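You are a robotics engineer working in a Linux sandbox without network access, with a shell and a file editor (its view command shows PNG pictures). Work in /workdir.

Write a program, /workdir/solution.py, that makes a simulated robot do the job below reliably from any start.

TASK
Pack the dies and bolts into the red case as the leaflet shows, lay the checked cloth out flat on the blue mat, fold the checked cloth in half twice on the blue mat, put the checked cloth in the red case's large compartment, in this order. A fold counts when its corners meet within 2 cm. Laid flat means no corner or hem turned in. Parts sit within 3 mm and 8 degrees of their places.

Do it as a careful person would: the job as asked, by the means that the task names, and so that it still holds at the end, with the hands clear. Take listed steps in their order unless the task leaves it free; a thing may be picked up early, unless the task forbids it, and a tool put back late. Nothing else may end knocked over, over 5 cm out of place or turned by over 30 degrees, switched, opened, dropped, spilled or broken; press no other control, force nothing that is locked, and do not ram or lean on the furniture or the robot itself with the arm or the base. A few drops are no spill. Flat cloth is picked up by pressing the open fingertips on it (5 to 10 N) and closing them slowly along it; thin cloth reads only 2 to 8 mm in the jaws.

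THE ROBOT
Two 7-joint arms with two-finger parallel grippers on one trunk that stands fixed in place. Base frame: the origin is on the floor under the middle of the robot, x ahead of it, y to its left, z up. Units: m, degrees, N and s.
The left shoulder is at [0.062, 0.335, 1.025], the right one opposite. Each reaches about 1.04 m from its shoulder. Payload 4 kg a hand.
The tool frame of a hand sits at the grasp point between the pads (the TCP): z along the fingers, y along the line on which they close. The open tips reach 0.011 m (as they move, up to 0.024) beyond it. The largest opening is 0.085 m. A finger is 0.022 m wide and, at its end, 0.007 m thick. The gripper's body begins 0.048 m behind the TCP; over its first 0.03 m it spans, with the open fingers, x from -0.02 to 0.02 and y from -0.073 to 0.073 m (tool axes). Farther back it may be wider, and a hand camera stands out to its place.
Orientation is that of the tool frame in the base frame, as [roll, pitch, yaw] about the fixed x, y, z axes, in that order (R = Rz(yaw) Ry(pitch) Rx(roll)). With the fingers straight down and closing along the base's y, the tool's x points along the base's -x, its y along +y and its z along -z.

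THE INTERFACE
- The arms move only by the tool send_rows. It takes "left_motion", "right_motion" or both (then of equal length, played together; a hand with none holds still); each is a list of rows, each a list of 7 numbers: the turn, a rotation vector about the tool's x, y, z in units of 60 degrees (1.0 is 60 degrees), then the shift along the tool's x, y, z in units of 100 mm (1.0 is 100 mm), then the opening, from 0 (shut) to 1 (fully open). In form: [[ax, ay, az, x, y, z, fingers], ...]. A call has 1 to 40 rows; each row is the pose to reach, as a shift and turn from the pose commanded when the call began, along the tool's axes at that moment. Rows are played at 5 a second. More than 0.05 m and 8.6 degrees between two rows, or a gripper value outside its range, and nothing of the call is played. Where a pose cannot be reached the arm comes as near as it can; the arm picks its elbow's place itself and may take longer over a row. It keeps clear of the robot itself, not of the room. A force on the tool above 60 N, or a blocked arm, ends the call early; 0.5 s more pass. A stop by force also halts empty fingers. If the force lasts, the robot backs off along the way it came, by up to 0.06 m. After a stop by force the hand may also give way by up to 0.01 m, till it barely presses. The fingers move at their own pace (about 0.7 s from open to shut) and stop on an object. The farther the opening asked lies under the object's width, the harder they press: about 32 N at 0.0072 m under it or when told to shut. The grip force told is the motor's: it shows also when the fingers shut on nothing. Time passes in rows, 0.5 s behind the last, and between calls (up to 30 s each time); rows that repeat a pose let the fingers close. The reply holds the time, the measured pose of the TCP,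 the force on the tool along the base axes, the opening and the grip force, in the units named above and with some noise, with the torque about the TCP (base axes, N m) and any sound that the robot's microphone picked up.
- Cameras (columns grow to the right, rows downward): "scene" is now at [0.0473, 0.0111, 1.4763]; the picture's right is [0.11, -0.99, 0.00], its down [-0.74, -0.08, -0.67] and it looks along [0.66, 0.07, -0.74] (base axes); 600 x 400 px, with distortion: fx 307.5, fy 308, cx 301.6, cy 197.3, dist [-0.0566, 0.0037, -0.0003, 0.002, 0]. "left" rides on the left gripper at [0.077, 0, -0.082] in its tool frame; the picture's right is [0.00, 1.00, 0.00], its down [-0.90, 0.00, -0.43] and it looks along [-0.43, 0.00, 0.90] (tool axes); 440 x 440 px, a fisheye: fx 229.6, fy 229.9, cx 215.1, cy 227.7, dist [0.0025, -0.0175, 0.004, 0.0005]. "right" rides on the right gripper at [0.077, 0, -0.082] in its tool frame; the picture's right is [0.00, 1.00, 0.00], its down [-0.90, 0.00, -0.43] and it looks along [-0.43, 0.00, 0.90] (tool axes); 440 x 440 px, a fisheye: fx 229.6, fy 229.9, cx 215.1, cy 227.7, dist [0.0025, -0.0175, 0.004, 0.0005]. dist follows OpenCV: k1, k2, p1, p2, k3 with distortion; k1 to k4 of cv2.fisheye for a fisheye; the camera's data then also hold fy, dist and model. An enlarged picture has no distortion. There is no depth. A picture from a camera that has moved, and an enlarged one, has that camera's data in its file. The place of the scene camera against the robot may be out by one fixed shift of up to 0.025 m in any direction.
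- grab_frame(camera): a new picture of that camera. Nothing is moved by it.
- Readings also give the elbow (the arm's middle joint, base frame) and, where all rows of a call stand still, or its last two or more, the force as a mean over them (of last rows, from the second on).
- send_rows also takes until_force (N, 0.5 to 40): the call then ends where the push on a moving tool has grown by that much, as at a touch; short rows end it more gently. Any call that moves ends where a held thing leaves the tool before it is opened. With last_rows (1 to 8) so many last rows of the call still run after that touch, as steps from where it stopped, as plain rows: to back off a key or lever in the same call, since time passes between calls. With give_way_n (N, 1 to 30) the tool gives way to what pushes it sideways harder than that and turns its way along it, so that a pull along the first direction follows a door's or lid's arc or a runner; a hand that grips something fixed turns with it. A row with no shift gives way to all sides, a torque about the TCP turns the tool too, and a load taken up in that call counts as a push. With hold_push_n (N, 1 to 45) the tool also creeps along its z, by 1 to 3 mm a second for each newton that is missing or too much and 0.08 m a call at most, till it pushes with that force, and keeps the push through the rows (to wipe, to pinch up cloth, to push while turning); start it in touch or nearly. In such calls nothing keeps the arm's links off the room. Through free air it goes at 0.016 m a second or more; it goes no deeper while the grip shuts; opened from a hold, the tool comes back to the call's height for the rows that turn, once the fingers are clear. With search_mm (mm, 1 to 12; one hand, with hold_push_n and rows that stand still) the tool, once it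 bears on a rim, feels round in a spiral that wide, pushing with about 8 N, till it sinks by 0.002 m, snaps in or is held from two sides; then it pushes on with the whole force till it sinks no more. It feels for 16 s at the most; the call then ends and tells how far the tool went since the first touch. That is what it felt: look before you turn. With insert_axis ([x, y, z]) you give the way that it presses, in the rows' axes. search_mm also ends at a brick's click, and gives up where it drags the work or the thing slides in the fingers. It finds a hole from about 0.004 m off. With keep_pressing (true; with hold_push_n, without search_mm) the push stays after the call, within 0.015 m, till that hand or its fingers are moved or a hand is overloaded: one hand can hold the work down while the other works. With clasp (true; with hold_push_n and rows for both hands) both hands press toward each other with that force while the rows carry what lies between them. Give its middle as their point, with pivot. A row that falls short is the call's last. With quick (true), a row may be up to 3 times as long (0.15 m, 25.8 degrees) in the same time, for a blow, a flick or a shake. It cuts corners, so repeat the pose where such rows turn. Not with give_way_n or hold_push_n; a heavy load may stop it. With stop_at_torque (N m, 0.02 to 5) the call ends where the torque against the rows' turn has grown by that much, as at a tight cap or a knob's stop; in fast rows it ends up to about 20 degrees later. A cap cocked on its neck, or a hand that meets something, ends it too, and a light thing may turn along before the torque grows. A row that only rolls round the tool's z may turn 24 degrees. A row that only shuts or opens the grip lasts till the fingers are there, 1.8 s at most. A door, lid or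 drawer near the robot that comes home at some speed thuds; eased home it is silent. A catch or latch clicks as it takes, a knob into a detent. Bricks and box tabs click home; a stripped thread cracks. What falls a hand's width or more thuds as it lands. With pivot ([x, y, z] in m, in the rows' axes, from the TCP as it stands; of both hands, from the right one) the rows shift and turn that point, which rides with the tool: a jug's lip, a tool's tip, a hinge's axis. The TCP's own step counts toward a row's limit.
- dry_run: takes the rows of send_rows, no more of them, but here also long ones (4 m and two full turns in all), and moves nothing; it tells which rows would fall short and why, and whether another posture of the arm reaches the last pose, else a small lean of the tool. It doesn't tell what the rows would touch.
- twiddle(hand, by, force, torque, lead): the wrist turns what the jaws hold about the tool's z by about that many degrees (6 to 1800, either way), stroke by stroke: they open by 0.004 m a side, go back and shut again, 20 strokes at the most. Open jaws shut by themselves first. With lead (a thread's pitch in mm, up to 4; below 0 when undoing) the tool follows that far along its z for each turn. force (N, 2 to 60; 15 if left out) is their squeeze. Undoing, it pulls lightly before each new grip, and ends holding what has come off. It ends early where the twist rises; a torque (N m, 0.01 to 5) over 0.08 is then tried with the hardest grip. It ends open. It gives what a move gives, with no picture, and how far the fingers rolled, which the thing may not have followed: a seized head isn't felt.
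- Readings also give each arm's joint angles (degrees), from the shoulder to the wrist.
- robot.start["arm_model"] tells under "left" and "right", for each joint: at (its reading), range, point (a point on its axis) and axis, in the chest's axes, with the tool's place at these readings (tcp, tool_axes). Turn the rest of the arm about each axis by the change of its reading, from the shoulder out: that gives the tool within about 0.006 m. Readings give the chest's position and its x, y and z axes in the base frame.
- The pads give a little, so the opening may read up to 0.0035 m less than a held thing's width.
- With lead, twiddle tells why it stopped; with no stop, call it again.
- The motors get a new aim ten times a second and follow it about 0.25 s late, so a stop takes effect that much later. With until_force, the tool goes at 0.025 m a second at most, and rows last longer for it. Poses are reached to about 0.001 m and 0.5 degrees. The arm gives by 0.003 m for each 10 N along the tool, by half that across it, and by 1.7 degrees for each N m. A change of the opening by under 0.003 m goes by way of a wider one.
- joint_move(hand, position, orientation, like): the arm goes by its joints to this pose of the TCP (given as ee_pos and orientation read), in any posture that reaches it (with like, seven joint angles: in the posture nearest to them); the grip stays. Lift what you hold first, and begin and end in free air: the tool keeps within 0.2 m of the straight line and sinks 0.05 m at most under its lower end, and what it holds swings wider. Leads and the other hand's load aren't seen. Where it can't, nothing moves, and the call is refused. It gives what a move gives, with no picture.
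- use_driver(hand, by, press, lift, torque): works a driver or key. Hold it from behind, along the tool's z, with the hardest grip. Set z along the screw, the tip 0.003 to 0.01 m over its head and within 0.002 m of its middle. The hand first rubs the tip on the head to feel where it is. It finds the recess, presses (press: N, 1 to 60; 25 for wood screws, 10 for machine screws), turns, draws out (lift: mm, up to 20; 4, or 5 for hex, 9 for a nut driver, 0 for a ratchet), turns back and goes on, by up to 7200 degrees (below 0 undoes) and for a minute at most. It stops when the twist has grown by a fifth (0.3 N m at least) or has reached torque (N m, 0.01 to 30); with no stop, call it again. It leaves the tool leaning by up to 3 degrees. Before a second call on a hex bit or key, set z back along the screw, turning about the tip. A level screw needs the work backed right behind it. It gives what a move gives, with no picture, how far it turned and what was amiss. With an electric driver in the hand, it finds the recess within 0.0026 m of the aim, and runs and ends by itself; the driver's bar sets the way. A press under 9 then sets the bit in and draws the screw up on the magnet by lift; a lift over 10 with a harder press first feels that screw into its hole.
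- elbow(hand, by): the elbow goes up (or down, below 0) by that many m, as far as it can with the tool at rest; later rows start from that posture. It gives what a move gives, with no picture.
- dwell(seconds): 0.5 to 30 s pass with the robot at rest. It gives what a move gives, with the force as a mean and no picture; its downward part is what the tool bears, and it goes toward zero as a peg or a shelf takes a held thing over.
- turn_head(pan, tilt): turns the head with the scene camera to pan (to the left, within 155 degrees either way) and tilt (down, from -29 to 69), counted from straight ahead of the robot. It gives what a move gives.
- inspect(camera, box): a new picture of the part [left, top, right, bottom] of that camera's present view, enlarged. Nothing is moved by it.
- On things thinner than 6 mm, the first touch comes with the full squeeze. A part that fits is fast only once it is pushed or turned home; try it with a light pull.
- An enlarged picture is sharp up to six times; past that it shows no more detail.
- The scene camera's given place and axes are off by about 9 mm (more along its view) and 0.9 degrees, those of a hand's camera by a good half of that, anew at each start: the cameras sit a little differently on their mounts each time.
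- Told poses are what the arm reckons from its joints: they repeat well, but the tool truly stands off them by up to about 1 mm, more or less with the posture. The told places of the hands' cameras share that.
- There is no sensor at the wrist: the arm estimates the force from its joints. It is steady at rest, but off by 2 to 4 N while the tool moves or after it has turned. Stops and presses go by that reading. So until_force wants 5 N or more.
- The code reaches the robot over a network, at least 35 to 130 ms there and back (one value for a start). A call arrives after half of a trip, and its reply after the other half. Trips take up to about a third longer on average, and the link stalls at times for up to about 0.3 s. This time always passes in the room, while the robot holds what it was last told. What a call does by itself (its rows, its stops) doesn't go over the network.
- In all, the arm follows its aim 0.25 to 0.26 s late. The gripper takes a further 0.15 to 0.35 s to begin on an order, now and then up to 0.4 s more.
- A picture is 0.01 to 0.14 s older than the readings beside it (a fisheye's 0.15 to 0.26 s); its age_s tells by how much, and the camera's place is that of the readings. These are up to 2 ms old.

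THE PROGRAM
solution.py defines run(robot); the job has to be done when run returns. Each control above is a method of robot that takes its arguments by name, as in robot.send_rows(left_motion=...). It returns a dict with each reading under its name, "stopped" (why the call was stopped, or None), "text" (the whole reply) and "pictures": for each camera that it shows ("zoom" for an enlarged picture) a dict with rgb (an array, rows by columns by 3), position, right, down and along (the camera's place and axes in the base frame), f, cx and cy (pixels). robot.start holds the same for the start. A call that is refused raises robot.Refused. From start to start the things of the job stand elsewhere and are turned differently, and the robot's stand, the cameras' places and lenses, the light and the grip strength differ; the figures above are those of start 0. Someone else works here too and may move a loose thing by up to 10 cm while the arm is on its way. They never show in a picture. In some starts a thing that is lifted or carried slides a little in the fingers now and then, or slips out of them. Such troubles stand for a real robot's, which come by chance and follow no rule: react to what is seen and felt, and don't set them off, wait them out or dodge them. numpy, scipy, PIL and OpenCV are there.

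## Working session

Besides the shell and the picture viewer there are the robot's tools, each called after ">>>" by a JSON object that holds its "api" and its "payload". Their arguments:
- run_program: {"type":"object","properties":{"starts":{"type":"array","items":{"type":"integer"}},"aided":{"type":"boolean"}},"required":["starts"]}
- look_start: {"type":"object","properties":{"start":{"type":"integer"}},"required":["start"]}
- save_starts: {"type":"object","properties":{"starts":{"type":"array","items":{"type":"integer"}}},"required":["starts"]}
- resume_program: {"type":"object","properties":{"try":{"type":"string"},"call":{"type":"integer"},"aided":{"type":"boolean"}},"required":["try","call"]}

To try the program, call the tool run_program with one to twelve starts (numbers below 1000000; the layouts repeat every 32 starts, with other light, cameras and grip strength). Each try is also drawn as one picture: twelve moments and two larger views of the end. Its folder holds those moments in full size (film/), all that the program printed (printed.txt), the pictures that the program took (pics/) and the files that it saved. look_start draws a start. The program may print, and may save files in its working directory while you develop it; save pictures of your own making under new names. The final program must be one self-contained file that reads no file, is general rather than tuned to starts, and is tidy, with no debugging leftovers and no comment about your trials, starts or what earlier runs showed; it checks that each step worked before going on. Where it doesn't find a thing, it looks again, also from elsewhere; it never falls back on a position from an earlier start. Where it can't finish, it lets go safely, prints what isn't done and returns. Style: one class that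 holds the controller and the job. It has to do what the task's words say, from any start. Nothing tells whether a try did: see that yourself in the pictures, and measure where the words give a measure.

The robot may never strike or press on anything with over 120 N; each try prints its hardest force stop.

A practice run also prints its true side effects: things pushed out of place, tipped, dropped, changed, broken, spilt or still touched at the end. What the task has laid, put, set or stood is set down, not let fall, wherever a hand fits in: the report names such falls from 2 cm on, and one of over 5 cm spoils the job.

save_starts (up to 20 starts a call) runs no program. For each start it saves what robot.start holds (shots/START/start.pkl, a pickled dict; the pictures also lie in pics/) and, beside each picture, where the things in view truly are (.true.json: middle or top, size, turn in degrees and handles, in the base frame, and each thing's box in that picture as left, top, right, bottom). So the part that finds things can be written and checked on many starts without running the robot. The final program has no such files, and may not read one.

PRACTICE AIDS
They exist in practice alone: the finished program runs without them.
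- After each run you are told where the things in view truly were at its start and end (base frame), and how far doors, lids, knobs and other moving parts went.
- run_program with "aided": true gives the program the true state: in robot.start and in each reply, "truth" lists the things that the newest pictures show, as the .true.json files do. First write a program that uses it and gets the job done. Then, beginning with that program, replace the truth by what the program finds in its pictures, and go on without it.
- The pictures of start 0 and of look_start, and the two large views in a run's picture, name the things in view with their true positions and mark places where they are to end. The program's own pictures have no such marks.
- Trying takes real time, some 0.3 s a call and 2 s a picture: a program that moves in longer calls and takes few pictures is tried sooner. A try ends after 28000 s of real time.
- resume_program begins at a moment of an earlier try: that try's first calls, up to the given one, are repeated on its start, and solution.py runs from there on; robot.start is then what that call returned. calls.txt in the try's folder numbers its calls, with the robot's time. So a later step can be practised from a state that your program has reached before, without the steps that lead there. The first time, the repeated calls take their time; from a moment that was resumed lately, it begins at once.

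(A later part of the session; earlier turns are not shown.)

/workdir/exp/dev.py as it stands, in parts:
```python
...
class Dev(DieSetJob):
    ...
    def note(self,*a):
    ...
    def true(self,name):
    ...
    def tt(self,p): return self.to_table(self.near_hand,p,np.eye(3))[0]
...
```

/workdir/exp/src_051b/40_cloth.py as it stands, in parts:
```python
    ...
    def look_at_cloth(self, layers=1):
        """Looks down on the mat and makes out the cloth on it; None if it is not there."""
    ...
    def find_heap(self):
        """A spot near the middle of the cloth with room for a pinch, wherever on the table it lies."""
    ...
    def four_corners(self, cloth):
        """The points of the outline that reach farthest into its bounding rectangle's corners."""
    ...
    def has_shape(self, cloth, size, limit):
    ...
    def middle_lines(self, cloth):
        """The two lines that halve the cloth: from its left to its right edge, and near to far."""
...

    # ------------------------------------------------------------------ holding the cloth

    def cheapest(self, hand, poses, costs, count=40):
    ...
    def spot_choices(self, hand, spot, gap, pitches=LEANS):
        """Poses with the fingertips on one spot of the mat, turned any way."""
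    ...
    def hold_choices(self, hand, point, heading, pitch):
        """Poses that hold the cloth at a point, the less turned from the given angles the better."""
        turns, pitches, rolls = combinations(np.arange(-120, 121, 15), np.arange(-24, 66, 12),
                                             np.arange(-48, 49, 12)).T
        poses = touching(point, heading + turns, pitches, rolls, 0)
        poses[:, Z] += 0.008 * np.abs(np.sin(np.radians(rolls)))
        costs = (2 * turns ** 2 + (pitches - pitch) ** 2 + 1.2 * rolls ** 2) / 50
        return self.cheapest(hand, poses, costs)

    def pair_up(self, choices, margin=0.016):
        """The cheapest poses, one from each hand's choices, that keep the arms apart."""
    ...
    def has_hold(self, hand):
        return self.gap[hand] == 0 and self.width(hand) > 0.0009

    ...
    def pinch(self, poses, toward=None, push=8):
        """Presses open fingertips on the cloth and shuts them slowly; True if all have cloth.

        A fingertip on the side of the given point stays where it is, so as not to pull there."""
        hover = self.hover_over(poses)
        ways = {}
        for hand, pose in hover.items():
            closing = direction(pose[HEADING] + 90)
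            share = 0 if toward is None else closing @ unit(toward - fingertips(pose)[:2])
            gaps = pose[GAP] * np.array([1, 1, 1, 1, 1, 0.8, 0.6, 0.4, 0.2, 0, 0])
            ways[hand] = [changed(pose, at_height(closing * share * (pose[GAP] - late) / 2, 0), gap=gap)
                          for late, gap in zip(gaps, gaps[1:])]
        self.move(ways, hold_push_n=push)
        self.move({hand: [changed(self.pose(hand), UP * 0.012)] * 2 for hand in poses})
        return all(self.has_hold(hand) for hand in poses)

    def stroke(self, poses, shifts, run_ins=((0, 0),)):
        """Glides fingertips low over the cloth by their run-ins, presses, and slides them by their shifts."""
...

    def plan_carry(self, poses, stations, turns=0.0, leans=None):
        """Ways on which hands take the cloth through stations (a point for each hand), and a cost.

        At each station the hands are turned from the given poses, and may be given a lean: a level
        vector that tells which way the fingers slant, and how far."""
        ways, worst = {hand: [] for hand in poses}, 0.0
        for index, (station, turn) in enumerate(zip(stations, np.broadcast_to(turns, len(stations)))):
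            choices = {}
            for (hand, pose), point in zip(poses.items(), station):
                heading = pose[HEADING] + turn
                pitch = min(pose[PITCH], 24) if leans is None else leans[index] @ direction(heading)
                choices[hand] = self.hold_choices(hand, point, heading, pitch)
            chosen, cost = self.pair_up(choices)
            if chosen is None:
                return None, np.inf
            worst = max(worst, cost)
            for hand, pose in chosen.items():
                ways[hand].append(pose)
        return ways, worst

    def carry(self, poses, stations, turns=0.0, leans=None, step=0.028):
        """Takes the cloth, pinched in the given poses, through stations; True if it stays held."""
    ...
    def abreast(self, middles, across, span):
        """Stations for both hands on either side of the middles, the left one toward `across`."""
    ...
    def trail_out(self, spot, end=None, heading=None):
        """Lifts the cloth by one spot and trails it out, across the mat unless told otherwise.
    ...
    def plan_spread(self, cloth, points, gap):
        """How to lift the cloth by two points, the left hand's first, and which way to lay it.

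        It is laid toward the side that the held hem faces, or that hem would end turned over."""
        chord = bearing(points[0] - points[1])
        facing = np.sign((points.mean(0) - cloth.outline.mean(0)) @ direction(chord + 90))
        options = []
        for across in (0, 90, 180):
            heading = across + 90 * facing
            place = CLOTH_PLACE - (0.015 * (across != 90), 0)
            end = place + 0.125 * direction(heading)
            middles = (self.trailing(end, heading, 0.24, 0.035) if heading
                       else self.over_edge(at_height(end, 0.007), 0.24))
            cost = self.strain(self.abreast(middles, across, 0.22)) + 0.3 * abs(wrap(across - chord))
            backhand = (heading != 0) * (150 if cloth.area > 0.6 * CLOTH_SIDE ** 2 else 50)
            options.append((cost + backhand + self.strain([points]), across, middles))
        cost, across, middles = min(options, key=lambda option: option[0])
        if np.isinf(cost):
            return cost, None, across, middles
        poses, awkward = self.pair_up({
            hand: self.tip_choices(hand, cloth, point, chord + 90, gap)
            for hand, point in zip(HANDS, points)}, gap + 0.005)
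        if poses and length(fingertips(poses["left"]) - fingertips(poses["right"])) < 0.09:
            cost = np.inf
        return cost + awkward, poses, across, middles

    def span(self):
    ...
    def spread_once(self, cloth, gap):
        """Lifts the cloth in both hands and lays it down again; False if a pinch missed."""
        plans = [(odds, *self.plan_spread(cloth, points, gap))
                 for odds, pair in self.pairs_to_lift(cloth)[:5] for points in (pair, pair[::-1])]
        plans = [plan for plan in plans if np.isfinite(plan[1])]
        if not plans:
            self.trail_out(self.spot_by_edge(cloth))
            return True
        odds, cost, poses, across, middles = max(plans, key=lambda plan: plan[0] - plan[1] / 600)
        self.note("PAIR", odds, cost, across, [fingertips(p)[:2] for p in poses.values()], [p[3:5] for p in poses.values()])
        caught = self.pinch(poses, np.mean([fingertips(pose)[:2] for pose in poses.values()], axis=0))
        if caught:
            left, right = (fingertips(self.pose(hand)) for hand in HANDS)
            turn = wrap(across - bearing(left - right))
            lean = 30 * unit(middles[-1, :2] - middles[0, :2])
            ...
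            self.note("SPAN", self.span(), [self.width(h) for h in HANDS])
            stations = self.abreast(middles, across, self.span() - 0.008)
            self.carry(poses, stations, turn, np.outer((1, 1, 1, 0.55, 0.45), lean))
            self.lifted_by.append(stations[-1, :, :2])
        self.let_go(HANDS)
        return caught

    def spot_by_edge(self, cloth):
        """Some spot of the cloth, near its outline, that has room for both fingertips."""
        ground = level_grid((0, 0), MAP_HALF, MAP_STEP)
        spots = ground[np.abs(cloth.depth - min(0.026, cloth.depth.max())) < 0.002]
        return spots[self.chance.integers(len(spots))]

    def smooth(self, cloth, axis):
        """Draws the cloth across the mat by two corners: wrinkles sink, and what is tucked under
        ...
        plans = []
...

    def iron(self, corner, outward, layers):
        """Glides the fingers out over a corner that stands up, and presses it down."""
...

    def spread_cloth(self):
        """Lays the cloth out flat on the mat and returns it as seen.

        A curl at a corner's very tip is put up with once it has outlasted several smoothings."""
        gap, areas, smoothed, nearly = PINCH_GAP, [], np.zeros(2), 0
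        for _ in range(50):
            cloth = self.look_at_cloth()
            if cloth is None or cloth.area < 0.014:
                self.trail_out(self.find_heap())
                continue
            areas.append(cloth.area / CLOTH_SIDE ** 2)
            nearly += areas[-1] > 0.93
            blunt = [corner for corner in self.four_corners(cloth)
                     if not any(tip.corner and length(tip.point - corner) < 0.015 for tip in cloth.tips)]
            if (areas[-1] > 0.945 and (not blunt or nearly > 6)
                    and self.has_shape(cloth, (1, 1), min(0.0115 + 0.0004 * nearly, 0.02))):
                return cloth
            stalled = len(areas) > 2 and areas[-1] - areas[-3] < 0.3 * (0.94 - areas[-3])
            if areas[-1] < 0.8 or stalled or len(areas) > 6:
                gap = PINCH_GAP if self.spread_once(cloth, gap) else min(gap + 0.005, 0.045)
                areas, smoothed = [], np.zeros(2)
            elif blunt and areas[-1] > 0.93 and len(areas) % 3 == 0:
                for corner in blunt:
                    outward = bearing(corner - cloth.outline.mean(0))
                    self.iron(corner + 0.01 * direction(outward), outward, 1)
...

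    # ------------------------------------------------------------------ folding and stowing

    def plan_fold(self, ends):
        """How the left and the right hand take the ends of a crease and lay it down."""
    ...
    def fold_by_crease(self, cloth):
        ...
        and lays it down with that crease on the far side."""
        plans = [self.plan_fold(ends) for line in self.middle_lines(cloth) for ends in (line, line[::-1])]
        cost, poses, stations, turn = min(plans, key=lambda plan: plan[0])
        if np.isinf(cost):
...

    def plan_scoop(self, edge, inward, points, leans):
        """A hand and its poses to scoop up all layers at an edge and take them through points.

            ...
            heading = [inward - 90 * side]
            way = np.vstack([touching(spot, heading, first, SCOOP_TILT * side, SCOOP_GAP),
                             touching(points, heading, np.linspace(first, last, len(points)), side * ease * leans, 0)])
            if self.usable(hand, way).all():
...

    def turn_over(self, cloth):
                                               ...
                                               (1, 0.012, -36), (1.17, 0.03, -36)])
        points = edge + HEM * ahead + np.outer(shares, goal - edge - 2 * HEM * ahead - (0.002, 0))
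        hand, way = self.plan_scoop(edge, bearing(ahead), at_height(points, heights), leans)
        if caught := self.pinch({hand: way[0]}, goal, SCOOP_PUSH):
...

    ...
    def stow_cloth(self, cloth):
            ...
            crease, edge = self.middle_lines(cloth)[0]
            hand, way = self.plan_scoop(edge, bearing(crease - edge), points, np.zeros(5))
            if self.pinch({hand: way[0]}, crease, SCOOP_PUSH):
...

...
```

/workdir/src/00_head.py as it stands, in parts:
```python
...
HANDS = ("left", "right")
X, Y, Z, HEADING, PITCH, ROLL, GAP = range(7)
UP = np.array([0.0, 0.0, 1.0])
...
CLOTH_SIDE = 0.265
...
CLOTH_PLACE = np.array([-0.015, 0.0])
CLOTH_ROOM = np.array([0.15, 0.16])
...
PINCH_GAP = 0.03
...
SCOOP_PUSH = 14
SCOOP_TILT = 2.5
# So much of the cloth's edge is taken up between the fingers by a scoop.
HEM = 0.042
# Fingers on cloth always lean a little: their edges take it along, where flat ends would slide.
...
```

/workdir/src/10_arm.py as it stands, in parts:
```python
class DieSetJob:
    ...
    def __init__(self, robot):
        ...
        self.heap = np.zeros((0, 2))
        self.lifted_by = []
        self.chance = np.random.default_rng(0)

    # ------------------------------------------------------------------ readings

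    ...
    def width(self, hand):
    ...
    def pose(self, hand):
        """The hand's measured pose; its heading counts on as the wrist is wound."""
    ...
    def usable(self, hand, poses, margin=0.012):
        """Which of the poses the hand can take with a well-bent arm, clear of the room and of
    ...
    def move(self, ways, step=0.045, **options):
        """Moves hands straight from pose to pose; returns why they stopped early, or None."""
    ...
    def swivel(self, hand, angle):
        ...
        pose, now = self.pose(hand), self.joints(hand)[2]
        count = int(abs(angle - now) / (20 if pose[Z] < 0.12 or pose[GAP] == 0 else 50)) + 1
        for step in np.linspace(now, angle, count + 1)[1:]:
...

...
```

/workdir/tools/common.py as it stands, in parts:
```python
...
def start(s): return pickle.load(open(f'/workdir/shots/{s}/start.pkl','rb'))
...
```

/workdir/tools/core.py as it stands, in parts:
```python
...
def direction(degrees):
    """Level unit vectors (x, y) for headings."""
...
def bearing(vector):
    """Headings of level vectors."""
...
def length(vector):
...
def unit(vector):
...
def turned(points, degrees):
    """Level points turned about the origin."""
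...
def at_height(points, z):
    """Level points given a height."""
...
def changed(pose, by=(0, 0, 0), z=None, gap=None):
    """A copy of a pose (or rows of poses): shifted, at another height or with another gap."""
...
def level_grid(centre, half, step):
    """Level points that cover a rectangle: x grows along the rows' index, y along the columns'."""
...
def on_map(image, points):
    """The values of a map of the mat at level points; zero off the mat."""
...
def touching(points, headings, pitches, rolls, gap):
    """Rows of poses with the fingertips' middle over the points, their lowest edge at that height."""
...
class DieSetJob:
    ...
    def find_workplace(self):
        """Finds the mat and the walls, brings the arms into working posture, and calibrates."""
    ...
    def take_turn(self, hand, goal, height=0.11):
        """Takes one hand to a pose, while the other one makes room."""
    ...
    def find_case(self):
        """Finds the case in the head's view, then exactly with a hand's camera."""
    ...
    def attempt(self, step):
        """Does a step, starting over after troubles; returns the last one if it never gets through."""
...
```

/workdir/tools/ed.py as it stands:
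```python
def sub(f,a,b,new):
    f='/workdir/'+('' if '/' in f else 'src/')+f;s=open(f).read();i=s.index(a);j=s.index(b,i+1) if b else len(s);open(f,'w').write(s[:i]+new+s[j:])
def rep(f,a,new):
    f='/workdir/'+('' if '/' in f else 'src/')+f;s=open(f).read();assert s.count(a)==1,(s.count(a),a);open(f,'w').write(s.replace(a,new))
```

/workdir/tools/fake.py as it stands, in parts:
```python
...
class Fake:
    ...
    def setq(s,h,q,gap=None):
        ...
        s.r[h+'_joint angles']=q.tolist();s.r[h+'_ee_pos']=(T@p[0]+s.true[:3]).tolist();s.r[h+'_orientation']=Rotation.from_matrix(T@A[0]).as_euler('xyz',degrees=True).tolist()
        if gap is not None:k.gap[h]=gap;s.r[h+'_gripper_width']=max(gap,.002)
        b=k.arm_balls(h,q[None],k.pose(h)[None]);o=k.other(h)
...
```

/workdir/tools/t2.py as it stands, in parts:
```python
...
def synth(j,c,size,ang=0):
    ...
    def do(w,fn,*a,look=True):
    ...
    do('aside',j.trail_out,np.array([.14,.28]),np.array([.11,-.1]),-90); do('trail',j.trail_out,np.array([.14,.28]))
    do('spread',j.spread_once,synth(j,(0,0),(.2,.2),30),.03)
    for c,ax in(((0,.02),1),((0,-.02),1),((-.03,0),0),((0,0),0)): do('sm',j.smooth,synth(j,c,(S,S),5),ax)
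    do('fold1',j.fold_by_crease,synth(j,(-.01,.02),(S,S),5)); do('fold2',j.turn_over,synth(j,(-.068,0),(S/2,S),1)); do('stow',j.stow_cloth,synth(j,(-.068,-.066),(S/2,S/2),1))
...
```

```bash
cd /workdir/tools && python3 - <<'EOF'
from ed import *
F='40_cloth.py'
rep('10_arm.py',"        self.lifted_by = []\n","        self.lifted_by = []\n        self.nip = 0.0015\n        self.undoing = True\n")
rep('10_arm.py',"or pose[GAP] == 0 else","or self.has_hold(hand) else")
rep(F,'''        poses = touching(point, heading + turns, pitches, rolls, 0)
        poses[:, Z] += 0.008 * np.abs(np.sin(np.radians(rolls)))
        costs = (2 * turns ** 2 + (pitches - pitch) ** 2 + 1.2 * rolls ** 2) / 50
''','''        poses = touching(point, heading + turns, pitches, rolls, self.nip)
        poses[:, Z] += 0.008 * np.abs(np.sin(np.radians(rolls)))
        costs = (2 * turns ** 2 + (pitches - pitch) ** 2 + (1.2 if point[Z] > 0.005 else 100) * rolls ** 2) / 50
''')
rep(F,'return self.gap[hand] == 0 and self.width(hand) > 0.0009','return self.gap[hand] <= self.nip and self.width(hand) > max(self.gap[hand] + 0.0004, 0.0009)')
rep(F,"gaps = pose[GAP] * np.array([1, 1, 1, 1, 1, 0.8, 0.6, 0.4, 0.2, 0, 0])","gaps = np.interp(range(11), (4, 9), (pose[GAP], self.nip))")
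rep(F,'''    def plan_carry(self''','''    def undo_pinches(self, shifts, gap):
        """Lets go by pressing on the mat, opening and sliding away, which draws the ridges flat."""
        shares = np.interp(range(11), (4, 9), (0, 1))
        self.move({hand: [changed(self.pose(hand), at_height(shift * late, 0), gap=self.nip + share * gap)
                          for late, share in itertools.pairwise(shares)]
                   for hand, shift in zip(HANDS, shifts)}, hold_push_n=5)
        self.move({hand: [changed(self.pose(hand), UP * 0.04)] for hand in HANDS})

    def plan_carry(self''')
rep(F,'''            stations = self.abreast(middles, across, self.span() - 0.008)
            self.carry(poses, stations, turn, np.outer((1, 1, 1, 0.55, 0.45), lean))
            self.lifted_by.append(stations[-1, :, :2])
''','''            stations = self.abreast(middles, across, self.span() - 0.008)
            undo = self.undoing and self.span() > 0.165
            if undo:
                stations[-2] = at_height(stations[-1], 0.024)
                stations[-1] = self.abreast(at_height(middles[-1:], 0.004), across, self.span() - 0.032)[0]
                stations[-2:, :, :2] -= 0.012 * unit(lean)
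            held = self.carry(poses, stations, turn, np.outer((1, 1, 1, 0.55, 0.45), lean))
            self.lifted_by.append(stations[-1, :, :2])
            if undo and held:
                self.note("UNDO")
                self.undo_pinches(np.outer((1, -1), direction(across)) * (0.019 + gap / 2) + 0.012 * unit(lean), gap)
                return True
''')
rep(F,"(150 if cloth.area > 0.6 * CLOTH_SIDE ** 2 else 50)","(220 if cloth.area > 0.6 * CLOTH_SIDE ** 2 else 50)")
sub(F,'    def smooth(self','    def iron(self','''    def smooth(self, cloth, hem, way):
        """Draws the cloth across the mat by the ends of a hem: wrinkles sink, and what is tucked
        under rolls out behind."""
        middle, plans = cloth.outline.mean(0), []
        reaching = at_height(way, 0) * (way[X] > 0.01)
        for ends in (hem, hem[::-1]):
            spots = ends + 0.026 * unit(middle - ends)
            poses, cost = self.pair_up({hand: self.spot_choices(hand, spot + reaching[:2], 0.002)
                                        for hand, spot in zip(HANDS, spots)}, 0.045)
            plans.append((cost, poses, spots))
        cost, poses, spots = min(plans, key=lambda plan: plan[0])
        self.note("SMOOTH", cost, way)
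        if poses:
            self.stroke({hand: changed(pose, -reaching) for hand, pose in poses.items()},
                        way + 0.007 * unit(spots - spots.mean(0)), 0.03 * unit(spots - middle))
        return poses is not None

    def sharp_corners(self, cloth):
        """Which of the four corners show as the cloth's own, not turned in."""
        return np.array([any(tip.corner and length(tip.point - corner) < 0.015 for tip in cloth.tips)
                         for corner in self.four_corners(cloth)])

    def smoothings(self, cloth):
        """The hems by which the cloth may be drawn, and their ways; the most promising first.

        A corner that is turned in is never pressed on: that would set the kink."""
        corners, sharp = self.four_corners(cloth), self.sharp_corners(cloth)
        flaws, homeward = self.flaws(cloth, (1, 1)), CLOTH_PLACE - corners.mean(0)
        options = []
        for ends in ([0, 1], [1, 2], [2, 3], [3, 0]):
            along = unit(np.subtract(*corners[ends]))
            ahead = turned(along, 90)
            room = CLOTH_ROOM @ ahead ** 2 - ((corners[ends] - CLOTH_PLACE) @ ahead.round()).max()
            way = np.clip(room, 0.015, 0.08) * (ahead + along * np.clip(homeward @ along / 0.05, -0.3, 0.3))
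            if sharp[ends].all():
                options.append((length(flaws @ ahead) * length(way) ** 0.3, corners[ends], way))
        return [option[1:] for option in sorted(options, key=lambda option: -option[0])]

''')
sub(F,'    def spread_cloth(self','    # ------------------------------------------------------------------ folding','''    def spread_cloth(self):
        """Lays the cloth out flat on the mat and returns it as seen.

        A curl at a corner's very tip is put up with once it has outlasted several tries."""
        gap, areas, nearly = PINCH_GAP, [], 0
        for _ in range(50):
            cloth = self.look_at_cloth()
            if cloth is None or cloth.area < 0.014:
                self.trail_out(self.find_heap())
                continue
            areas.append(cloth.area / CLOTH_SIDE ** 2)
            nearly += areas[-1] > 0.93
            sharp = self.sharp_corners(cloth).all()
            if (areas[-1] > 0.94 and (sharp or nearly > 6)
                    and self.has_shape(cloth, (1, 1), min(0.0115 + 0.0004 * nearly, 0.02))):
                return cloth
            gaining = len(areas) < 3 or len(areas) < 5 and (sharp or areas[-1] > areas[-2] + 0.02)
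            mendable = areas[-1] > 0.8 and (sharp or self.has_shape(cloth, (1, 1), 0.042))
            if not (gaining and mendable and any(self.smooth(cloth, *how) for how in self.smoothings(cloth))):
                gap = PINCH_GAP if self.spread_once(cloth, gap) else min(gap + 0.005, 0.045)
                areas = []
        raise RuntimeError("the cloth does not come to lie flat")

''')
rep(F,'''        plans = [self.plan_fold(ends) for line in self.middle_lines(cloth) for ends in (line, line[::-1])]
''','''        lines = [self.on_red_line(cloth, ends) for ends in self.middle_lines(cloth)]
        plans = [self.plan_fold(ends) for line in lines for ends in (line, line[::-1])]
''')
rep(F,'''    # ------------------------------------------------------------------ holding the cloth
''','''    def on_red_line(self, cloth, ends):
        """The ends of a line across the cloth, each moved sideways onto the nearest red line."""
        inward = unit(ends[::-1] - ends)
        shifts = np.outer(np.arange(-0.014, 0.014, 0.0005), turned(inward[0], 90))
        stretches = ends + np.arange(0.006, 0.028, 0.001)[:, None, None] * inward
        return ends + shifts[on_map(cloth.lines, stretches + shifts[:, None, None]).mean(1).argmax(0)]

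    # ------------------------------------------------------------------ holding the cloth
''')
rep(F,"def plan_scoop(self, edge, inward, points, leans):","def plan_scoop(self, edge, inward, tilt, points, leans):")
rep(F,"first, SCOOP_TILT * side","first, tilt * side")
rep(F,"side * ease * leans, 0)","side * ease * leans, self.nip)")
rep(F,"goal - edge - 2 * HEM * ahead - (0.002, 0))\n        hand, way = self.plan_scoop(edge, bearing(ahead), at","goal - edge - 2 * HEM * ahead + (0.001, 0))\n        hand, way = self.plan_scoop(edge, bearing(ahead), 2.5, at")
rep(F,"bearing(crease - edge), points,","bearing(crease - edge), 5.5, points,")
rep('00_head.py',"SCOOP_TILT = 2.5\n","")
rep('00_head.py',"HEM = 0.042","HEM = 0.039")
EOF
cat > ../exp/g3.py <<'EOF'
class C(E):
    """cloth-only practice: the mat is cleared by the truth"""
    REAL=1500
    def clear_mat(self,T):
        P=[self.tt(t['centre']) for t in T if ('die' in t['name'] or 'bolt' in t['name']) and 'case' not in t['name'] and 'centre' in t]
        for i,c in enumerate(P):
            if c[1]<.205:
                h='left'; G=level_grid((-.11,.30),(.07,.045),.01).reshape(-1,2)
                d=G[np.argmax(length(G[:,None]-np.array(P)[:,:2]).min(1))]; P[i]=np.array([*d,c[2]])
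                for pt in range(0,70,5):
                    g=np.array([*c+UP*.015,0,pt,0,.06]); g[0]-=.012*np.sin(np.radians(pt)); g[2]-=.012*(1-np.cos(np.radians(pt))); e=changed(g,P[i]-c)
                    if self.usable(h,np.array([g,e])).all(): break
                self.take_turn(h,g); self.move({h:[changed(g,gap=0)]*2+[changed(g,UP*.06,gap=0),changed(e,UP*.06,gap=0),changed(e,gap=0),changed(e,gap=0),e,e]})
    def check_case(self): pass
    def begin(self):
        T=self.robot.start['truth']; self.find_workplace(); self.clear_mat(T)
        self.find_case(); self.case[Z]=0; self.readings['truth']=T
        self.trail_out(self.tt(self.true('checked cloth')[0]['centre'])[:2])
    def vary(self,k):
        self.nip=(0,.0015)[k%2]; self.undoing=k//2%3>0
def run(robot):
    s=C(robot); st=int(re.search(r'start(\d+)',os.getcwd())[1]); s.vary(st//32); s.note('VARIANT',s.nip,s.undoing)
    try:
        s.begin()
        while 1: s.attempt(s.put_cloth_away)
    except TimeoutError: pass
    except Exception: s.note(traceback.format_exc()); print('EXC')
EOF
cd .. && python3 tools/build.py exp/dev.py exp/w1.py exp/g3.py && cd tools && sed -i 's/max(gap,.002)/max(gap,.0028)/' fake.py && python3 - <<'EOF'
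s=open('t2.py').read()
s=s.replace("for c,ax in(((0,.02),1),((0,-.02),1),((-.03,0),0),((0,0),0)): do('sm',j.smooth,synth(j,c,(S,S),5),ax)","c=synth(j,(-.01,.01),(S,S),5)\n    for how in j.smoothings(c): do('sm%s'%(how[1]*1e3).round(),j.smooth,c,*how)").replace("(.2,.2),30)","(.25,.25),10)")
open('t2.py','w').write(s)
EOF
export OMP_NUM_THREADS=1; (python3 t2.py 0 1 3 >/tmp/a.txt 2>&1 & python3 t2.py 5 24 > /tmp/b.txt 2>&1; wait); cat /tmp/a.txt /tmp/b.txt | tr -s ' '
```

```text
 0: aside 18s; trail 17s; spread 26s; sm[ -1. -28.] 14s; sm[-15. -4.] 11s; sm[15. -1.] 11s; sm[-3. 15.] 12s; fold1 26s sw1; fold2 23s; stow 15s; out 19s; end 9s; 
 1: aside 17s; trail 17s; spread 30s; sm[ -1. -28.] 14s; sm[-15. -4.] 12s; sm[15. -1.] 3s False; sm[-3. 15.] 10s; fold1 25s; fold2 24s; stow 13s; out 20s; end 7s; 
 3: aside 20s; trail 20s; spread 30s; sm[ -1. -28.] 14s; sm[-15. -4.] 12s; sm[15. -1.] 3s False; sm[-3. 15.] 9s; fold1 25s sw1; fold2 24s; stow 13s; out 18s; end 8s; 
 5: aside 19s; trail 19s; spread 30s; sm[ -1. -28.] 14s; sm[-15. -4.] 12s; sm[15. -1.] 3s False; sm[-3. 15.] 9s; fold1 27s sw2; fold2 24s; stow 13s; out 18s; end 8s; 
 24: aside 18s; trail 17s; spread 28s; sm[ -1. -28.] 13s; sm[-15. -4.] 12s; sm[15. -1.] 12s; sm[-3. 15.] 13s; fold1 25s; fold2 24s; stow 15s; out 20s; end 8s; 
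```

>>> {"api": "run_program", "payload": {"starts": [300,303,289,312,290,277,281,259,262,232,235,237], "aided": true}}

```text
start 300: the program ran to its end; ended at 507 s after 178 calls; force stops 0; side effects: dc cloth is still touched; picture: runs/052_start300/film.png
truly, at the start (base frame, m): small socket die middle [0.667, 0.452, 0.751], turned 177.0 degrees; small spigot die middle [0.665, 0.158, 0.753], turned 128.0 degrees; medium socket die middle [0.579, 0.097, 0.754], turned -178.0 degrees; medium spigot die middle [0.594, 0.413, 0.752], turned -5.0 degrees; large socket die middle [0.609, 0.309, 0.753], turned -93.0 degrees; large spigot die middle [0.535, 0.288, 0.753], turned 85.0 degrees; die bolt middle [0.546, 0.392, 0.761], turned 74.0 degrees; die bolt middle [0.537, 0.429, 0.761], turned 42.0 degrees; checked cloth middle [0.828, 0.332, 0.757], its own corners [[0.83, 0.417, 0.745], [0.884, 0.374, 0.749], [0.742, 0.257, 0.741], [0.769, 0.372, 0.741]], 25% lying open; blue mat top [0.697, 0.06, 0.742], turned -90.0 degrees; red case's large compartment top [0.629, -0.245, 0.744], turned -90.0 degrees
truly, at the end (base frame, m): small socket die middle [0.667, 0.452, 0.751], turned 177.0 degrees; small spigot die middle [0.606, 0.217, 0.753], turned 119.0 degrees; medium socket die middle [0.517, 0.345, 0.752], turned -177.0 degrees; medium spigot die middle [0.594, 0.413, 0.752], turned -5.0 degrees; large socket die middle [0.609, 0.309, 0.753], turned -93.0 degrees; large spigot die middle [0.535, 0.288, 0.753], turned 85.0 degrees; die bolt middle [0.546, 0.392, 0.761], turned 74.0 degrees; die bolt middle [0.537, 0.429, 0.761], turned 42.0 degrees; checked cloth middle [0.551, 0.061, 0.98], its own corners [[0.524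, 0.127, 1.027], [0.5, 0.071, 0.903], [0.498, 0.068, 0.901], [0.523, -0.018, 0.957]], 18% lying open; blue mat top [0.697, 0.06, 0.742], turned -90.0 degrees; red case's large compartment top [0.629, -0.245, 0.744], turned -90.0 degrees; red die case middle [0.692, -0.245, 0.752], turned -90.0 degrees

start 303: the program ran to its end; ended at 483 s after 162 calls; force stops 0; side effects: dc cloth is still touched; picture: runs/052_start303/film.png
truly, at the start (base frame, m): small socket die middle [0.695, 0.282, 0.751], turned 53.0 degrees; small spigot die middle [0.623, 0.409, 0.751], turned 45.0 degrees; medium socket die middle [0.623, 0.114, 0.754], turned -98.0 degrees; medium spigot die middle [0.63, 0.221, 0.754], turned -8.0 degrees; large socket die middle [0.521, 0.417, 0.753], turned -86.0 degrees; large spigot die middle [0.756, 0.428, 0.753], turned 34.0 degrees; die bolt middle [0.659, 0.454, 0.761], turned -129.0 degrees; die bolt middle [0.614, 0.357, 0.761], turned -71.0 degrees; checked cloth middle [0.842, 0.368, 0.756], its own corners [[0.801, 0.444, 0.743], [0.867, 0.427, 0.742], [0.807, 0.256, 0.741], [0.779, 0.409, 0.741]], 25% lying open; blue mat top [0.697, 0.06, 0.742], turned -90.0 degrees; red case's large compartment top [0.629, -0.245, 0.744], turned -90.0 degrees
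truly, at the end (base frame, m): small socket die middle [0.695, 0.282, 0.751], turned 53.0 degrees; small spigot die middle [0.623, 0.409, 0.751], turned 45.0 degrees; medium socket die middle [0.517, 0.315, 0.752], turned -100.0 degrees; medium spigot die middle [0.601, 0.391, 0.752], turned -179.0 degrees; large socket die middle [0.52, 0.418, 0.753], turned -84.0 degrees; large spigot die middle [0.756, 0.428, 0.753], turned 34.0 degrees; die bolt middle [0.659, 0.454, 0.761], turned -129.0 degrees; die bolt middle [0.618, 0.338, 0.745], turned 21.0 degrees; checked cloth middle [0.778, 0.06, 0.748], its own corners [[0.654, 0.055, 0.755], [0.804, 0.198, 0.743], [0.69, 0.074, 0.743], [0.809, -0.096, 0.746]], 47% lying open; blue mat top [0.697, 0.06, 0.742], turned -90.0 degrees; red case's large compartment top [0.629, -0.245, 0.744], turned -90.0 degrees; leaflet middle [1.004, -0.002, 0.873], turned -94.0 degrees; red die case middle [0.692, -0.245, 0.752], turned -90.0 degrees

start 289: the program ran to its end; ended at 50 s after 18 calls; force stops 0; side effects: none; picture: runs/052_start289/film.png
truly, at the start (base frame, m): small socket die middle [0.167, 0.716, 0.751], turned -154.0 degrees; small spigot die middle [0.481, 0.532, 0.753], turned 2.0 degrees; medium socket die middle [0.358, 0.434, 0.754], turned 153.0 degrees; medium spigot die middle [0.104, 0.66, 0.752], turned 18.0 degrees; large socket die middle [0.258, 0.802, 0.753], turned 177.0 degrees; large spigot die middle [0.2, 0.635, 0.753], turned -6.0 degrees; die bolt middle [0.233, 0.566, 0.761], turned 160.0 degrees; die bolt middle [0.391, 0.56, 0.763], turned -30.0 degrees; checked cloth middle [0.351, 0.816, 0.755], its own corners [[0.284, 0.869, 0.746], [0.345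, 0.889, 0.745], [0.389, 0.704, 0.741], [0.278, 0.795, 0.768]], 28% lying open; blue mat top [0.486, 0.5, 0.742], turned -45.0 degrees; red case's large compartment top [0.653, 0.236, 0.744], turned -45.0 degrees
truly, at the end (base frame, m): small socket die middle [0.167, 0.716, 0.751], turned -154.0 degrees; small spigot die middle [0.276, 0.65, 0.753], turned 1.0 degrees; medium socket die middle [0.358, 0.434, 0.754], turned 153.0 degrees; medium spigot die middle [0.104, 0.66, 0.752], turned 18.0 degrees; large spigot die middle [0.2, 0.635, 0.753], turned -6.0 degrees; die bolt middle [0.233, 0.566, 0.761], turned 160.0 degrees; die bolt middle [0.391, 0.56, 0.763], turned -30.0 degrees; checked cloth middle [0.351, 0.816, 0.755], its own corners [[0.284, 0.869, 0.746], [0.345, 0.889, 0.745], [0.389, 0.704, 0.741], [0.278, 0.795, 0.768]], 28% lying open; blue mat top [0.486, 0.5, 0.742], turned -45.0 degrees; red case's large compartment top [0.653, 0.236, 0.744], turned -45.0 degrees; leaflet middle [0.698, 0.783, 0.873], turned -26.0 degrees
EXC

start 312: the program ran to its end; ended at 512 s after 173 calls; force stops 0; side effects: none; picture: runs/052_start312/film.png
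truly, at the start (base frame, m): small socket die middle [0.588, 0.481, 0.751], turned 87.0 degrees; small spigot die middle [0.729, 0.53, 0.751], turned 86.0 degrees; medium socket die middle [0.775, 0.285, 0.754], turned 89.0 degrees; medium spigot die middle [0.732, 0.398, 0.752], turned -48.0 degrees; large socket die middle [0.665, 0.207, 0.755], turned 115.0 degrees; large spigot die middle [0.599, 0.422, 0.753], turned 150.0 degrees; die bolt middle [0.647, 0.512, 0.761], turned -145.0 degrees; die bolt middle [0.558, 0.532, 0.761], turned -76.0 degrees; checked cloth middle [0.853, 0.429, 0.757], its own corners [[0.823, 0.515, 0.747], [0.883, 0.501, 0.745], [0.844, 0.3, 0.743], [0.748, 0.436, 0.745]], 31% lying open; blue mat top [0.697, 0.16, 0.742], turned -90.0 degrees; red case's large compartment top [0.629, -0.145, 0.744], turned -90.0 degrees; red die case middle [0.692, -0.145, 0.752], turned -90.0 degrees
truly, at the end (base frame, m): small socket die middle [0.588, 0.481, 0.751], turned 87.0 degrees; small spigot die middle [0.729, 0.53, 0.751], turned 86.0 degrees; medium socket die middle [0.697, 0.328, 0.754], turned 85.0 degrees; medium spigot die middle [0.732, 0.398, 0.752], turned -48.0 degrees; large socket die middle [0.656, 0.446, 0.757], turned 114.0 degrees; large spigot die middle [0.599, 0.422, 0.753], turned 150.0 degrees; die bolt middle [0.647, 0.512, 0.761], turned -145.0 degrees; die bolt middle [0.558, 0.532, 0.761], turned -76.0 degrees; checked cloth middle [0.773, 0.165, 0.75], its own corners [[0.726, 0.027, 0.747], [0.714, 0.242, 0.757], [0.731, 0.212, 0.749], [0.705, 0.091, 0.743]], 36% lying open; blue mat top [0.697, 0.16, 0.742], turned -90.0 degrees; red case's large compartment top [0.629, -0.145, 0.744], turned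 -90.0 degrees; leaflet middle [1.048, 0.065, 0.873], turned -88.0 degrees; red die case middle [0.692, -0.145, 0.752], turned -90.0 degrees

start 290: the program ran to its end; ended at 461 s after 158 calls; force stops 0; side effects: dc cloth is still touched; picture: runs/052_start290/film.png
truly, at the start (base frame, m): small socket die middle [0.524, 0.412, 0.751], turned 63.0 degrees; small spigot die middle [0.761, 0.435, 0.751], turned 141.0 degrees; medium socket die middle [0.599, 0.408, 0.752], turned -135.0 degrees; medium spigot die middle [0.694, 0.192, 0.754], turned -161.0 degrees; large socket die middle [0.573, 0.159, 0.755], turned -97.0 degrees; large spigot die middle [0.583, 0.31, 0.753], turned 54.0 degrees; die bolt middle [0.662, 0.448, 0.761], turned -168.0 degrees; die bolt middle [0.645, 0.107, 0.763], turned 40.0 degrees; checked cloth middle [0.824, 0.31, 0.757], its own corners [[0.779, 0.391, 0.744], [0.85, 0.368, 0.742], [0.792, 0.195, 0.743], [0.743, 0.318, 0.743]], 26% lying open; blue mat top [0.697, 0.06, 0.742], turned -90.0 degrees; red case's large compartment top [0.629, -0.245, 0.744], turned -90.0 degrees; red die case middle [0.692, -0.245, 0.752], turned -90.0 degrees
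truly, at the end (base frame, m): small socket die middle [0.524, 0.412, 0.751], turned 63.0 degrees; medium socket die middle [0.599, 0.408, 0.752], turned -135.0 degrees; medium spigot die middle [0.658, 0.346, 0.755], turned -168.0 degrees; large socket die middle [0.515, 0.335, 0.753], turned -98.0 degrees; large spigot die middle [0.583, 0.31, 0.753], turned 54.0 degrees; die bolt middle [0.613, 0.103, 0.747], turned -60.0 degrees; checked cloth middle [0.616, 0.0, 0.752], its own corners [[0.682, -0.049, 0.751], [0.654, 0.089, 0.744], [0.676, -0.015, 0.743], [0.588, 0.058, 0.749]], 20% lying open; blue mat top [0.697, 0.06, 0.742], turned -90.0 degrees; red case's large compartment top [0.629, -0.245, 0.744], turned -90.0 degrees; red die case middle [0.692, -0.245, 0.752], turned -90.0 degrees; leaflet middle [1.032, 0.17, 0.873], turned -91.0 degrees

start 277: the program ran to its end; ended at 511 s after 170 calls; force stops 0; side effects: dc cloth is still touched; picture: runs/052_start277/film.png
truly, at the start (base frame, m): small socket die middle [0.63, 0.111, 0.753], turned 96.0 degrees; small spigot die middle [0.51, 0.394, 0.751], turned 59.0 degrees; medium socket die middle [0.571, 0.432, 0.752], turned 113.0 degrees; medium spigot die middle [0.588, 0.328, 0.752], turned 51.0 degrees; large socket die middle [0.524, 0.322, 0.753], turned 66.0 degrees; large spigot die middle [0.665, 0.203, 0.755], turned 86.0 degrees; die bolt middle [0.579, 0.379, 0.761], turned 116.0 degrees; die bolt middle [0.639, 0.277, 0.761], turned 170.0 degrees; checked cloth middle [0.798, 0.32, 0.755], its own corners [[0.785, 0.407, 0.746], [0.848, 0.381, 0.741], [0.723, 0.222, 0.743], [0.742, 0.371, 0.741]], 27% lying open; blue mat top [0.697, 0.06, 0.742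], turned -90.0 degrees; red case's large compartment top [0.629, -0.245, 0.744], turned -90.0 degrees
truly, at the end (base frame, m): small socket die middle [0.656, 0.408, 0.753], turned 95.0 degrees; small spigot die middle [0.51, 0.394, 0.751], turned 59.0 degrees; medium socket die middle [0.571, 0.432, 0.752], turned 113.0 degrees; medium spigot die middle [0.588, 0.328, 0.752], turned 51.0 degrees; large socket die middle [0.524, 0.322, 0.753], turned 66.0 degrees; large spigot die middle [0.656, 0.337, 0.756], turned 86.0 degrees; die bolt middle [0.579, 0.379, 0.761], turned 116.0 degrees; die bolt middle [0.639, 0.277, 0.761], turned 170.0 degrees; checked cloth middle [0.63, -0.016, 0.747], its own corners [[0.581, -0.069, 0.748], [0.58, -0.07, 0.744], [0.588, -0.069, 0.773], [0.601, -0.078, 0.743]], 25% lying open; blue mat top [0.697, 0.06, 0.742], turned -90.0 degrees; red case's large compartment top [0.629, -0.245, 0.744], turned -90.0 degrees; red die case middle [0.692, -0.245, 0.752], turned -90.0 degrees

start 281: the program ran to its end; ended at 541 s after 180 calls; force stops 0; side effects: dc cloth is still touched; picture: runs/052_start281/film.png
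truly, at the start (base frame, m): small socket die middle [0.573, 0.142, 0.753], turned -41.0 degrees; small spigot die middle [0.766, 0.41, 0.751], turned 102.0 degrees; medium socket die middle [0.683, 0.265, 0.752], turned -108.0 degrees; medium spigot die middle [0.622, 0.287, 0.752], turned -94.0 degrees; large socket die middle [0.551, 0.441, 0.753], turned -5.0 degrees; large spigot die middle [0.613, 0.348, 0.753], turned -13.0 degrees; die bolt middle [0.648, 0.455, 0.761], turned 150.0 degrees; die bolt middle [0.546, 0.315, 0.761], turned 42.0 degrees; checked cloth middle [0.836, 0.289, 0.757], its own corners [[0.802, 0.376, 0.746], [0.871, 0.354, 0.742], [0.783, 0.185, 0.743], [0.767, 0.284, 0.741]], 22% lying open; blue mat top [0.697, 0.06, 0.742], turned -90.0 degrees; red case's large compartment top [0.629, -0.245, 0.744], turned -90.0 degrees; red die case middle [0.692, -0.245, 0.752], turned -90.0 degrees
truly, at the end (base frame, m): small socket die middle [0.517, 0.385, 0.751], turned -43.0 degrees; small spigot die middle [0.766, 0.41, 0.751], turned 102.0 degrees; medium socket die middle [0.683, 0.265, 0.752], turned -108.0 degrees; medium spigot die middle [0.622, 0.287, 0.752], turned -94.0 degrees; large socket die middle [0.551, 0.441, 0.753], turned -5.0 degrees; large spigot die middle [0.613, 0.348, 0.753], turned -13.0 degrees; die bolt middle [0.648, 0.455, 0.761], turned 150.0 degrees; die bolt middle [0.546, 0.315, 0.761], turned 42.0 degrees; checked cloth middle [0.664, 0.098, 0.749], its own corners [[0.784, 0.024, 0.743], [0.543, 0.036, 0.757], [0.663, 0.066, 0.743], [0.761, 0.164, 0.743]], 51% lying open; blue mat top [0.697, 0.06, 0.742], turned -90.0 degrees; red case's large compartment top [0.629, -0.245, 0.744], turned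 -90.0 degrees; red die case middle [0.692, -0.245, 0.752], turned -90.0 degrees; leaflet middle [1.059, 0.038, 0.873], turned -74.0 degrees

start 259: the program ran to its end; ended at 479 s after 160 calls; force stops 0; side effects: dc cloth is still touched; picture: runs/052_start259/film.png
truly, at the start (base frame, m): small socket die middle [0.595, -0.172, 0.751], turned 19.0 degrees; small spigot die middle [0.677, -0.402, 0.753], turned -65.0 degrees; medium socket die middle [0.712, -0.081, 0.752], turned -159.0 degrees; medium spigot die middle [0.572, -0.36, 0.754], turned 55.0 degrees; large socket die middle [0.49, -0.336, 0.755], turned -139.0 degrees; large spigot die middle [0.645, -0.203, 0.753], turned -49.0 degrees; die bolt middle [0.696, -0.169, 0.761], turned 50.0 degrees; die bolt middle [0.654, -0.267, 0.761], turned 162.0 degrees; checked cloth middle [0.81, -0.406, 0.758], its own corners [[0.845, -0.317, 0.749], [0.862, -0.386, 0.743], [0.704, -0.448, 0.743], [0.797, -0.326, 0.741]], 30% lying open; blue mat top [0.535, -0.45, 0.742], turned -135.0 degrees; red case's large compartment top [0.272, -0.618, 0.744], turned -135.0 degrees; red die case middle [0.316, -0.663, 0.752], turned -135.0 degrees; leaflet middle [0.753, -0.76, 0.873], turned -125.0 degrees
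truly, at the end (base frame, m): small socket die middle [0.595, -0.172, 0.751], turned 19.0 degrees; small spigot die middle [0.633, -0.1, 0.751], turned -65.0 degrees; medium socket die middle [0.712, -0.081, 0.752], turned -159.0 degrees; medium spigot die middle [0.7, -0.226, 0.755], turned 54.0 degrees; large socket die middle [0.754, -0.176, 0.756], turned -141.0 degrees; large spigot die middle [0.645, -0.203, 0.753], turned -49.0 degrees; die bolt middle [0.696, -0.169, 0.761], turned 50.0 degrees; die bolt middle [0.654, -0.267, 0.761], turned 162.0 degrees; checked cloth middle [0.423, -0.481, 0.754], its own corners [[0.434, -0.464, 0.744], [0.36, -0.461, 0.751], [0.361, -0.446, 0.742], [0.496, -0.576, 0.76]], 21% lying open; blue mat top [0.535, -0.45, 0.742], turned -135.0 degrees; red case's large compartment top [0.272, -0.618, 0.744], turned -135.0 degrees; red die case middle [0.316, -0.663, 0.752], turned -135.0 degrees; leaflet middle [0.753, -0.76, 0.873], turned -125.0 degrees

start 262: the program ran to its end; ended at 505 s after 173 calls; force stops 0; side effects: dc cloth is still touched; picture: runs/052_start262/film.png
truly, at the start (base frame, m): small socket die middle [0.722, 0.443, 0.751], turned 168.0 degrees; small spigot die middle [0.577, 0.434, 0.751], turned -90.0 degrees; medium socket die middle [0.576, 0.377, 0.752], turned -79.0 degrees; medium spigot die middle [0.619, 0.32, 0.752], turned 58.0 degrees; large socket die middle [0.648, 0.075, 0.755], turned 160.0 degrees; large spigot die middle [0.517, 0.438, 0.753], turned -9.0 degrees; die bolt middle [0.701, 0.17, 0.763], turned 93.0 degrees; die bolt middle [0.759, 0.121, 0.763], turned -135.0 degrees; checked cloth middle [0.833, 0.269, 0.756], its own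 corners [[0.797, 0.354, 0.741], [0.881, 0.307, 0.741], [0.807, 0.159, 0.743], [0.749, 0.24, 0.743]], 27% lying open; blue mat top [0.697, 0.06, 0.742], turned -90.0 degrees; red case's large compartment top [0.629, -0.245, 0.744], turned -90.0 degrees
truly, at the end (base frame, m): small socket die middle [0.722, 0.443, 0.751], turned 168.0 degrees; small spigot die middle [0.577, 0.434, 0.751], turned -90.0 degrees; medium socket die middle [0.576, 0.377, 0.752], turned -79.0 degrees; medium spigot die middle [0.619, 0.32, 0.752], turned 58.0 degrees; large socket die middle [0.515, 0.313, 0.753], turned 162.0 degrees; large spigot die middle [0.517, 0.438, 0.753], turned -9.0 degrees; die bolt middle [0.646, 0.427, 0.745], turned -13.0 degrees; die bolt middle [0.729, 0.142, 0.747], turned 89.0 degrees; checked cloth middle [0.448, 0.061, 0.839], its own corners [[0.452, 0.195, 0.782], [0.451, -0.061, 0.779], [0.446, -0.074, 0.78], [0.443, 0.189, 0.783]], 10% lying open; blue mat top [0.697, 0.06, 0.742], turned -90.0 degrees; red case's large compartment top [0.629, -0.245, 0.744], turned -90.0 degrees; red die case middle [0.692, -0.245, 0.752], turned -90.0 degrees

start 232: the program ran to its end; ended at 46 s after 15 calls; force stops 0; side effects: none; picture: runs/052_start232/film.png
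truly, at the start (base frame, m): small socket die middle [0.734, 0.278, 0.751], turned 109.0 degrees; small spigot die middle [0.734, 0.376, 0.751], turned -92.0 degrees; medium socket die middle [0.53, 0.154, 0.754], turned 63.0 degrees; medium spigot die middle [0.585, 0.327, 0.752], turned -82.0 degrees; large socket die middle [0.542, 0.416, 0.753], turned -78.0 degrees; large spigot die middle [0.595, 0.264, 0.753], turned -47.0 degrees; die bolt middle [0.694, 0.078, 0.763], turned -99.0 degrees; die bolt middle [0.586, 0.165, 0.763], turned 38.0 degrees; checked cloth middle [0.852, 0.363, 0.758], its own corners [[0.833, 0.447, 0.747], [0.892, 0.416, 0.741], [0.783, 0.283, 0.741], [0.784, 0.425, 0.741]], 31% lying open; blue mat top [0.697, 0.06, 0.742], turned -90.0 degrees; red case's large compartment top [0.629, -0.245, 0.744], turned -90.0 degrees; red die case middle [0.692, -0.245, 0.752], turned -90.0 degrees
truly, at the end (base frame, m): small socket die middle [0.734, 0.278, 0.751], turned 109.0 degrees; small spigot die middle [0.734, 0.376, 0.751], turned -92.0 degrees; medium socket die middle [0.53, 0.154, 0.754], turned 63.0 degrees; medium spigot die middle [0.585, 0.327, 0.752], turned -82.0 degrees; large socket die middle [0.542, 0.416, 0.753], turned -78.0 degrees; large spigot die middle [0.595, 0.264, 0.753], turned -47.0 degrees; die bolt middle [0.694, 0.078, 0.763], turned -99.0 degrees; die bolt middle [0.586, 0.165, 0.763], turned 38.0 degrees; checked cloth middle [0.852, 0.363, 0.758], its own corners [[0.833, 0.447, 0.747], [0.892, 0.416, 0.741], [0.783, 0.283, 0.741], [0.784, 0.425, 0.741]], 31% lying open; blue mat top [0.697, 0.06, 0.742], turned -90.0 degrees; red case's large compartment top [0.629, -0.245, 0.744], turned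 -90.0 degrees; red die case middle [0.692, -0.245, 0.752], turned -90.0 degrees
EXC

start 235: the program ran to its end; ended at 448 s after 151 calls; force stops 0; side effects: none; picture: runs/052_start235/film.png
truly, at the start (base frame, m): small socket die middle [0.76, 0.431, 0.751], turned 167.0 degrees; small spigot die middle [0.715, 0.318, 0.751], turned -101.0 degrees; medium socket die middle [0.543, 0.463, 0.752], turned 179.0 degrees; medium spigot die middle [0.541, 0.343, 0.752], turned -79.0 degrees; large socket die middle [0.539, 0.271, 0.753], turned -141.0 degrees; large spigot die middle [0.64, 0.284, 0.753], turned 165.0 degrees; die bolt middle [0.626, 0.083, 0.763], turned -18.0 degrees; die bolt middle [0.594, 0.374, 0.761], turned 136.0 degrees; checked cloth middle [0.849, 0.332, 0.757], its own corners [[0.819, 0.418, 0.747], [0.884, 0.385, 0.744], [0.815, 0.214, 0.743], [0.767, 0.356, 0.741]], 25% lying open; blue mat top [0.697, 0.06, 0.742], turned -90.0 degrees; red case's large compartment top [0.629, -0.245, 0.744], turned -90.0 degrees; red die case middle [0.692, -0.245, 0.752], turned -90.0 degrees
truly, at the end (base frame, m): small socket die middle [0.76, 0.431, 0.751], turned 167.0 degrees; small spigot die middle [0.715, 0.318, 0.751], turned -101.0 degrees; medium socket die middle [0.543, 0.463, 0.752], turned 179.0 degrees; medium spigot die middle [0.541, 0.343, 0.752], turned -79.0 degrees; large socket die middle [0.539, 0.271, 0.753], turned -141.0 degrees; large spigot die middle [0.64, 0.284, 0.753], turned 165.0 degrees; die bolt middle [0.673, 0.406, 0.745], turned -72.0 degrees; die bolt middle [0.594, 0.374, 0.761], turned 136.0 degrees; checked cloth middle [0.778, 0.06, 0.75], its own corners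 [[0.653, 0.05, 0.743], [0.814, 0.175, 0.751], [0.712, 0.07, 0.743], [0.776, -0.029, 0.746]], 44% lying open; blue mat top [0.697, 0.06, 0.742], turned -90.0 degrees; red case's large compartment top [0.629, -0.245, 0.744], turned -90.0 degrees; red die case middle [0.692, -0.245, 0.752], turned -90.0 degrees

start 237: the program ran to its end; ended at 489 s after 157 calls; force stops 0; side effects: dc cloth is still touched; picture: runs/052_start237/film.png
truly, at the start (base frame, m): small socket die middle [0.718, 0.28, 0.751], turned -117.0 degrees; small spigot die middle [0.524, 0.177, 0.753], turned 163.0 degrees; medium socket die middle [0.7, 0.427, 0.752], turned 37.0 degrees; medium spigot die middle [0.627, 0.376, 0.752], turned 6.0 degrees; large socket die middle [0.549, 0.444, 0.753], turned -61.0 degrees; large spigot die middle [0.598, 0.316, 0.753], turned -105.0 degrees; die bolt middle [0.543, 0.299, 0.761], turned -114.0 degrees; die bolt middle [0.563, 0.262, 0.761], turned -148.0 degrees; checked cloth middle [0.851, 0.309, 0.756], its own corners [[0.821, 0.393, 0.746], [0.887, 0.373, 0.745], [0.813, 0.199, 0.743], [0.759, 0.308, 0.741]], 26% lying open; blue mat top [0.697, 0.06, 0.742], turned -90.0 degrees; red case's large compartment top [0.629, -0.245, 0.744], turned -90.0 degrees; red die case middle [0.692, -0.245, 0.752], turned -90.0 degrees
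truly, at the end (base frame, m): small socket die middle [0.718, 0.28, 0.751], turned -117.0 degrees; small spigot die middle [0.517, 0.375, 0.751], turned 164.0 degrees; medium socket die middle [0.7, 0.427, 0.752], turned 37.0 degrees; medium spigot die middle [0.627, 0.376, 0.752], turned 6.0 degrees; large socket die middle [0.549, 0.444, 0.753], turned -61.0 degrees; large spigot die middle [0.598, 0.316, 0.753], turned -105.0 degrees; die bolt middle [0.543, 0.299, 0.761], turned -114.0 degrees; die bolt middle [0.555, 0.24, 0.746], turned -45.0 degrees; checked cloth middle [0.523, 0.053, 0.752], its own corners [[0.582, 0.041, 0.756], [0.52, -0.031, 0.75], [0.601, 0.099, 0.743], [0.572, 0.059, 0.748]], 23% lying open; blue mat top [0.697, 0.06, 0.742], turned -90.0 degrees; red case's large compartment top [0.629, -0.245, 0.744], turned -90.0 degrees; red die case middle [0.692, -0.245, 0.752], turned -90.0 degrees
```

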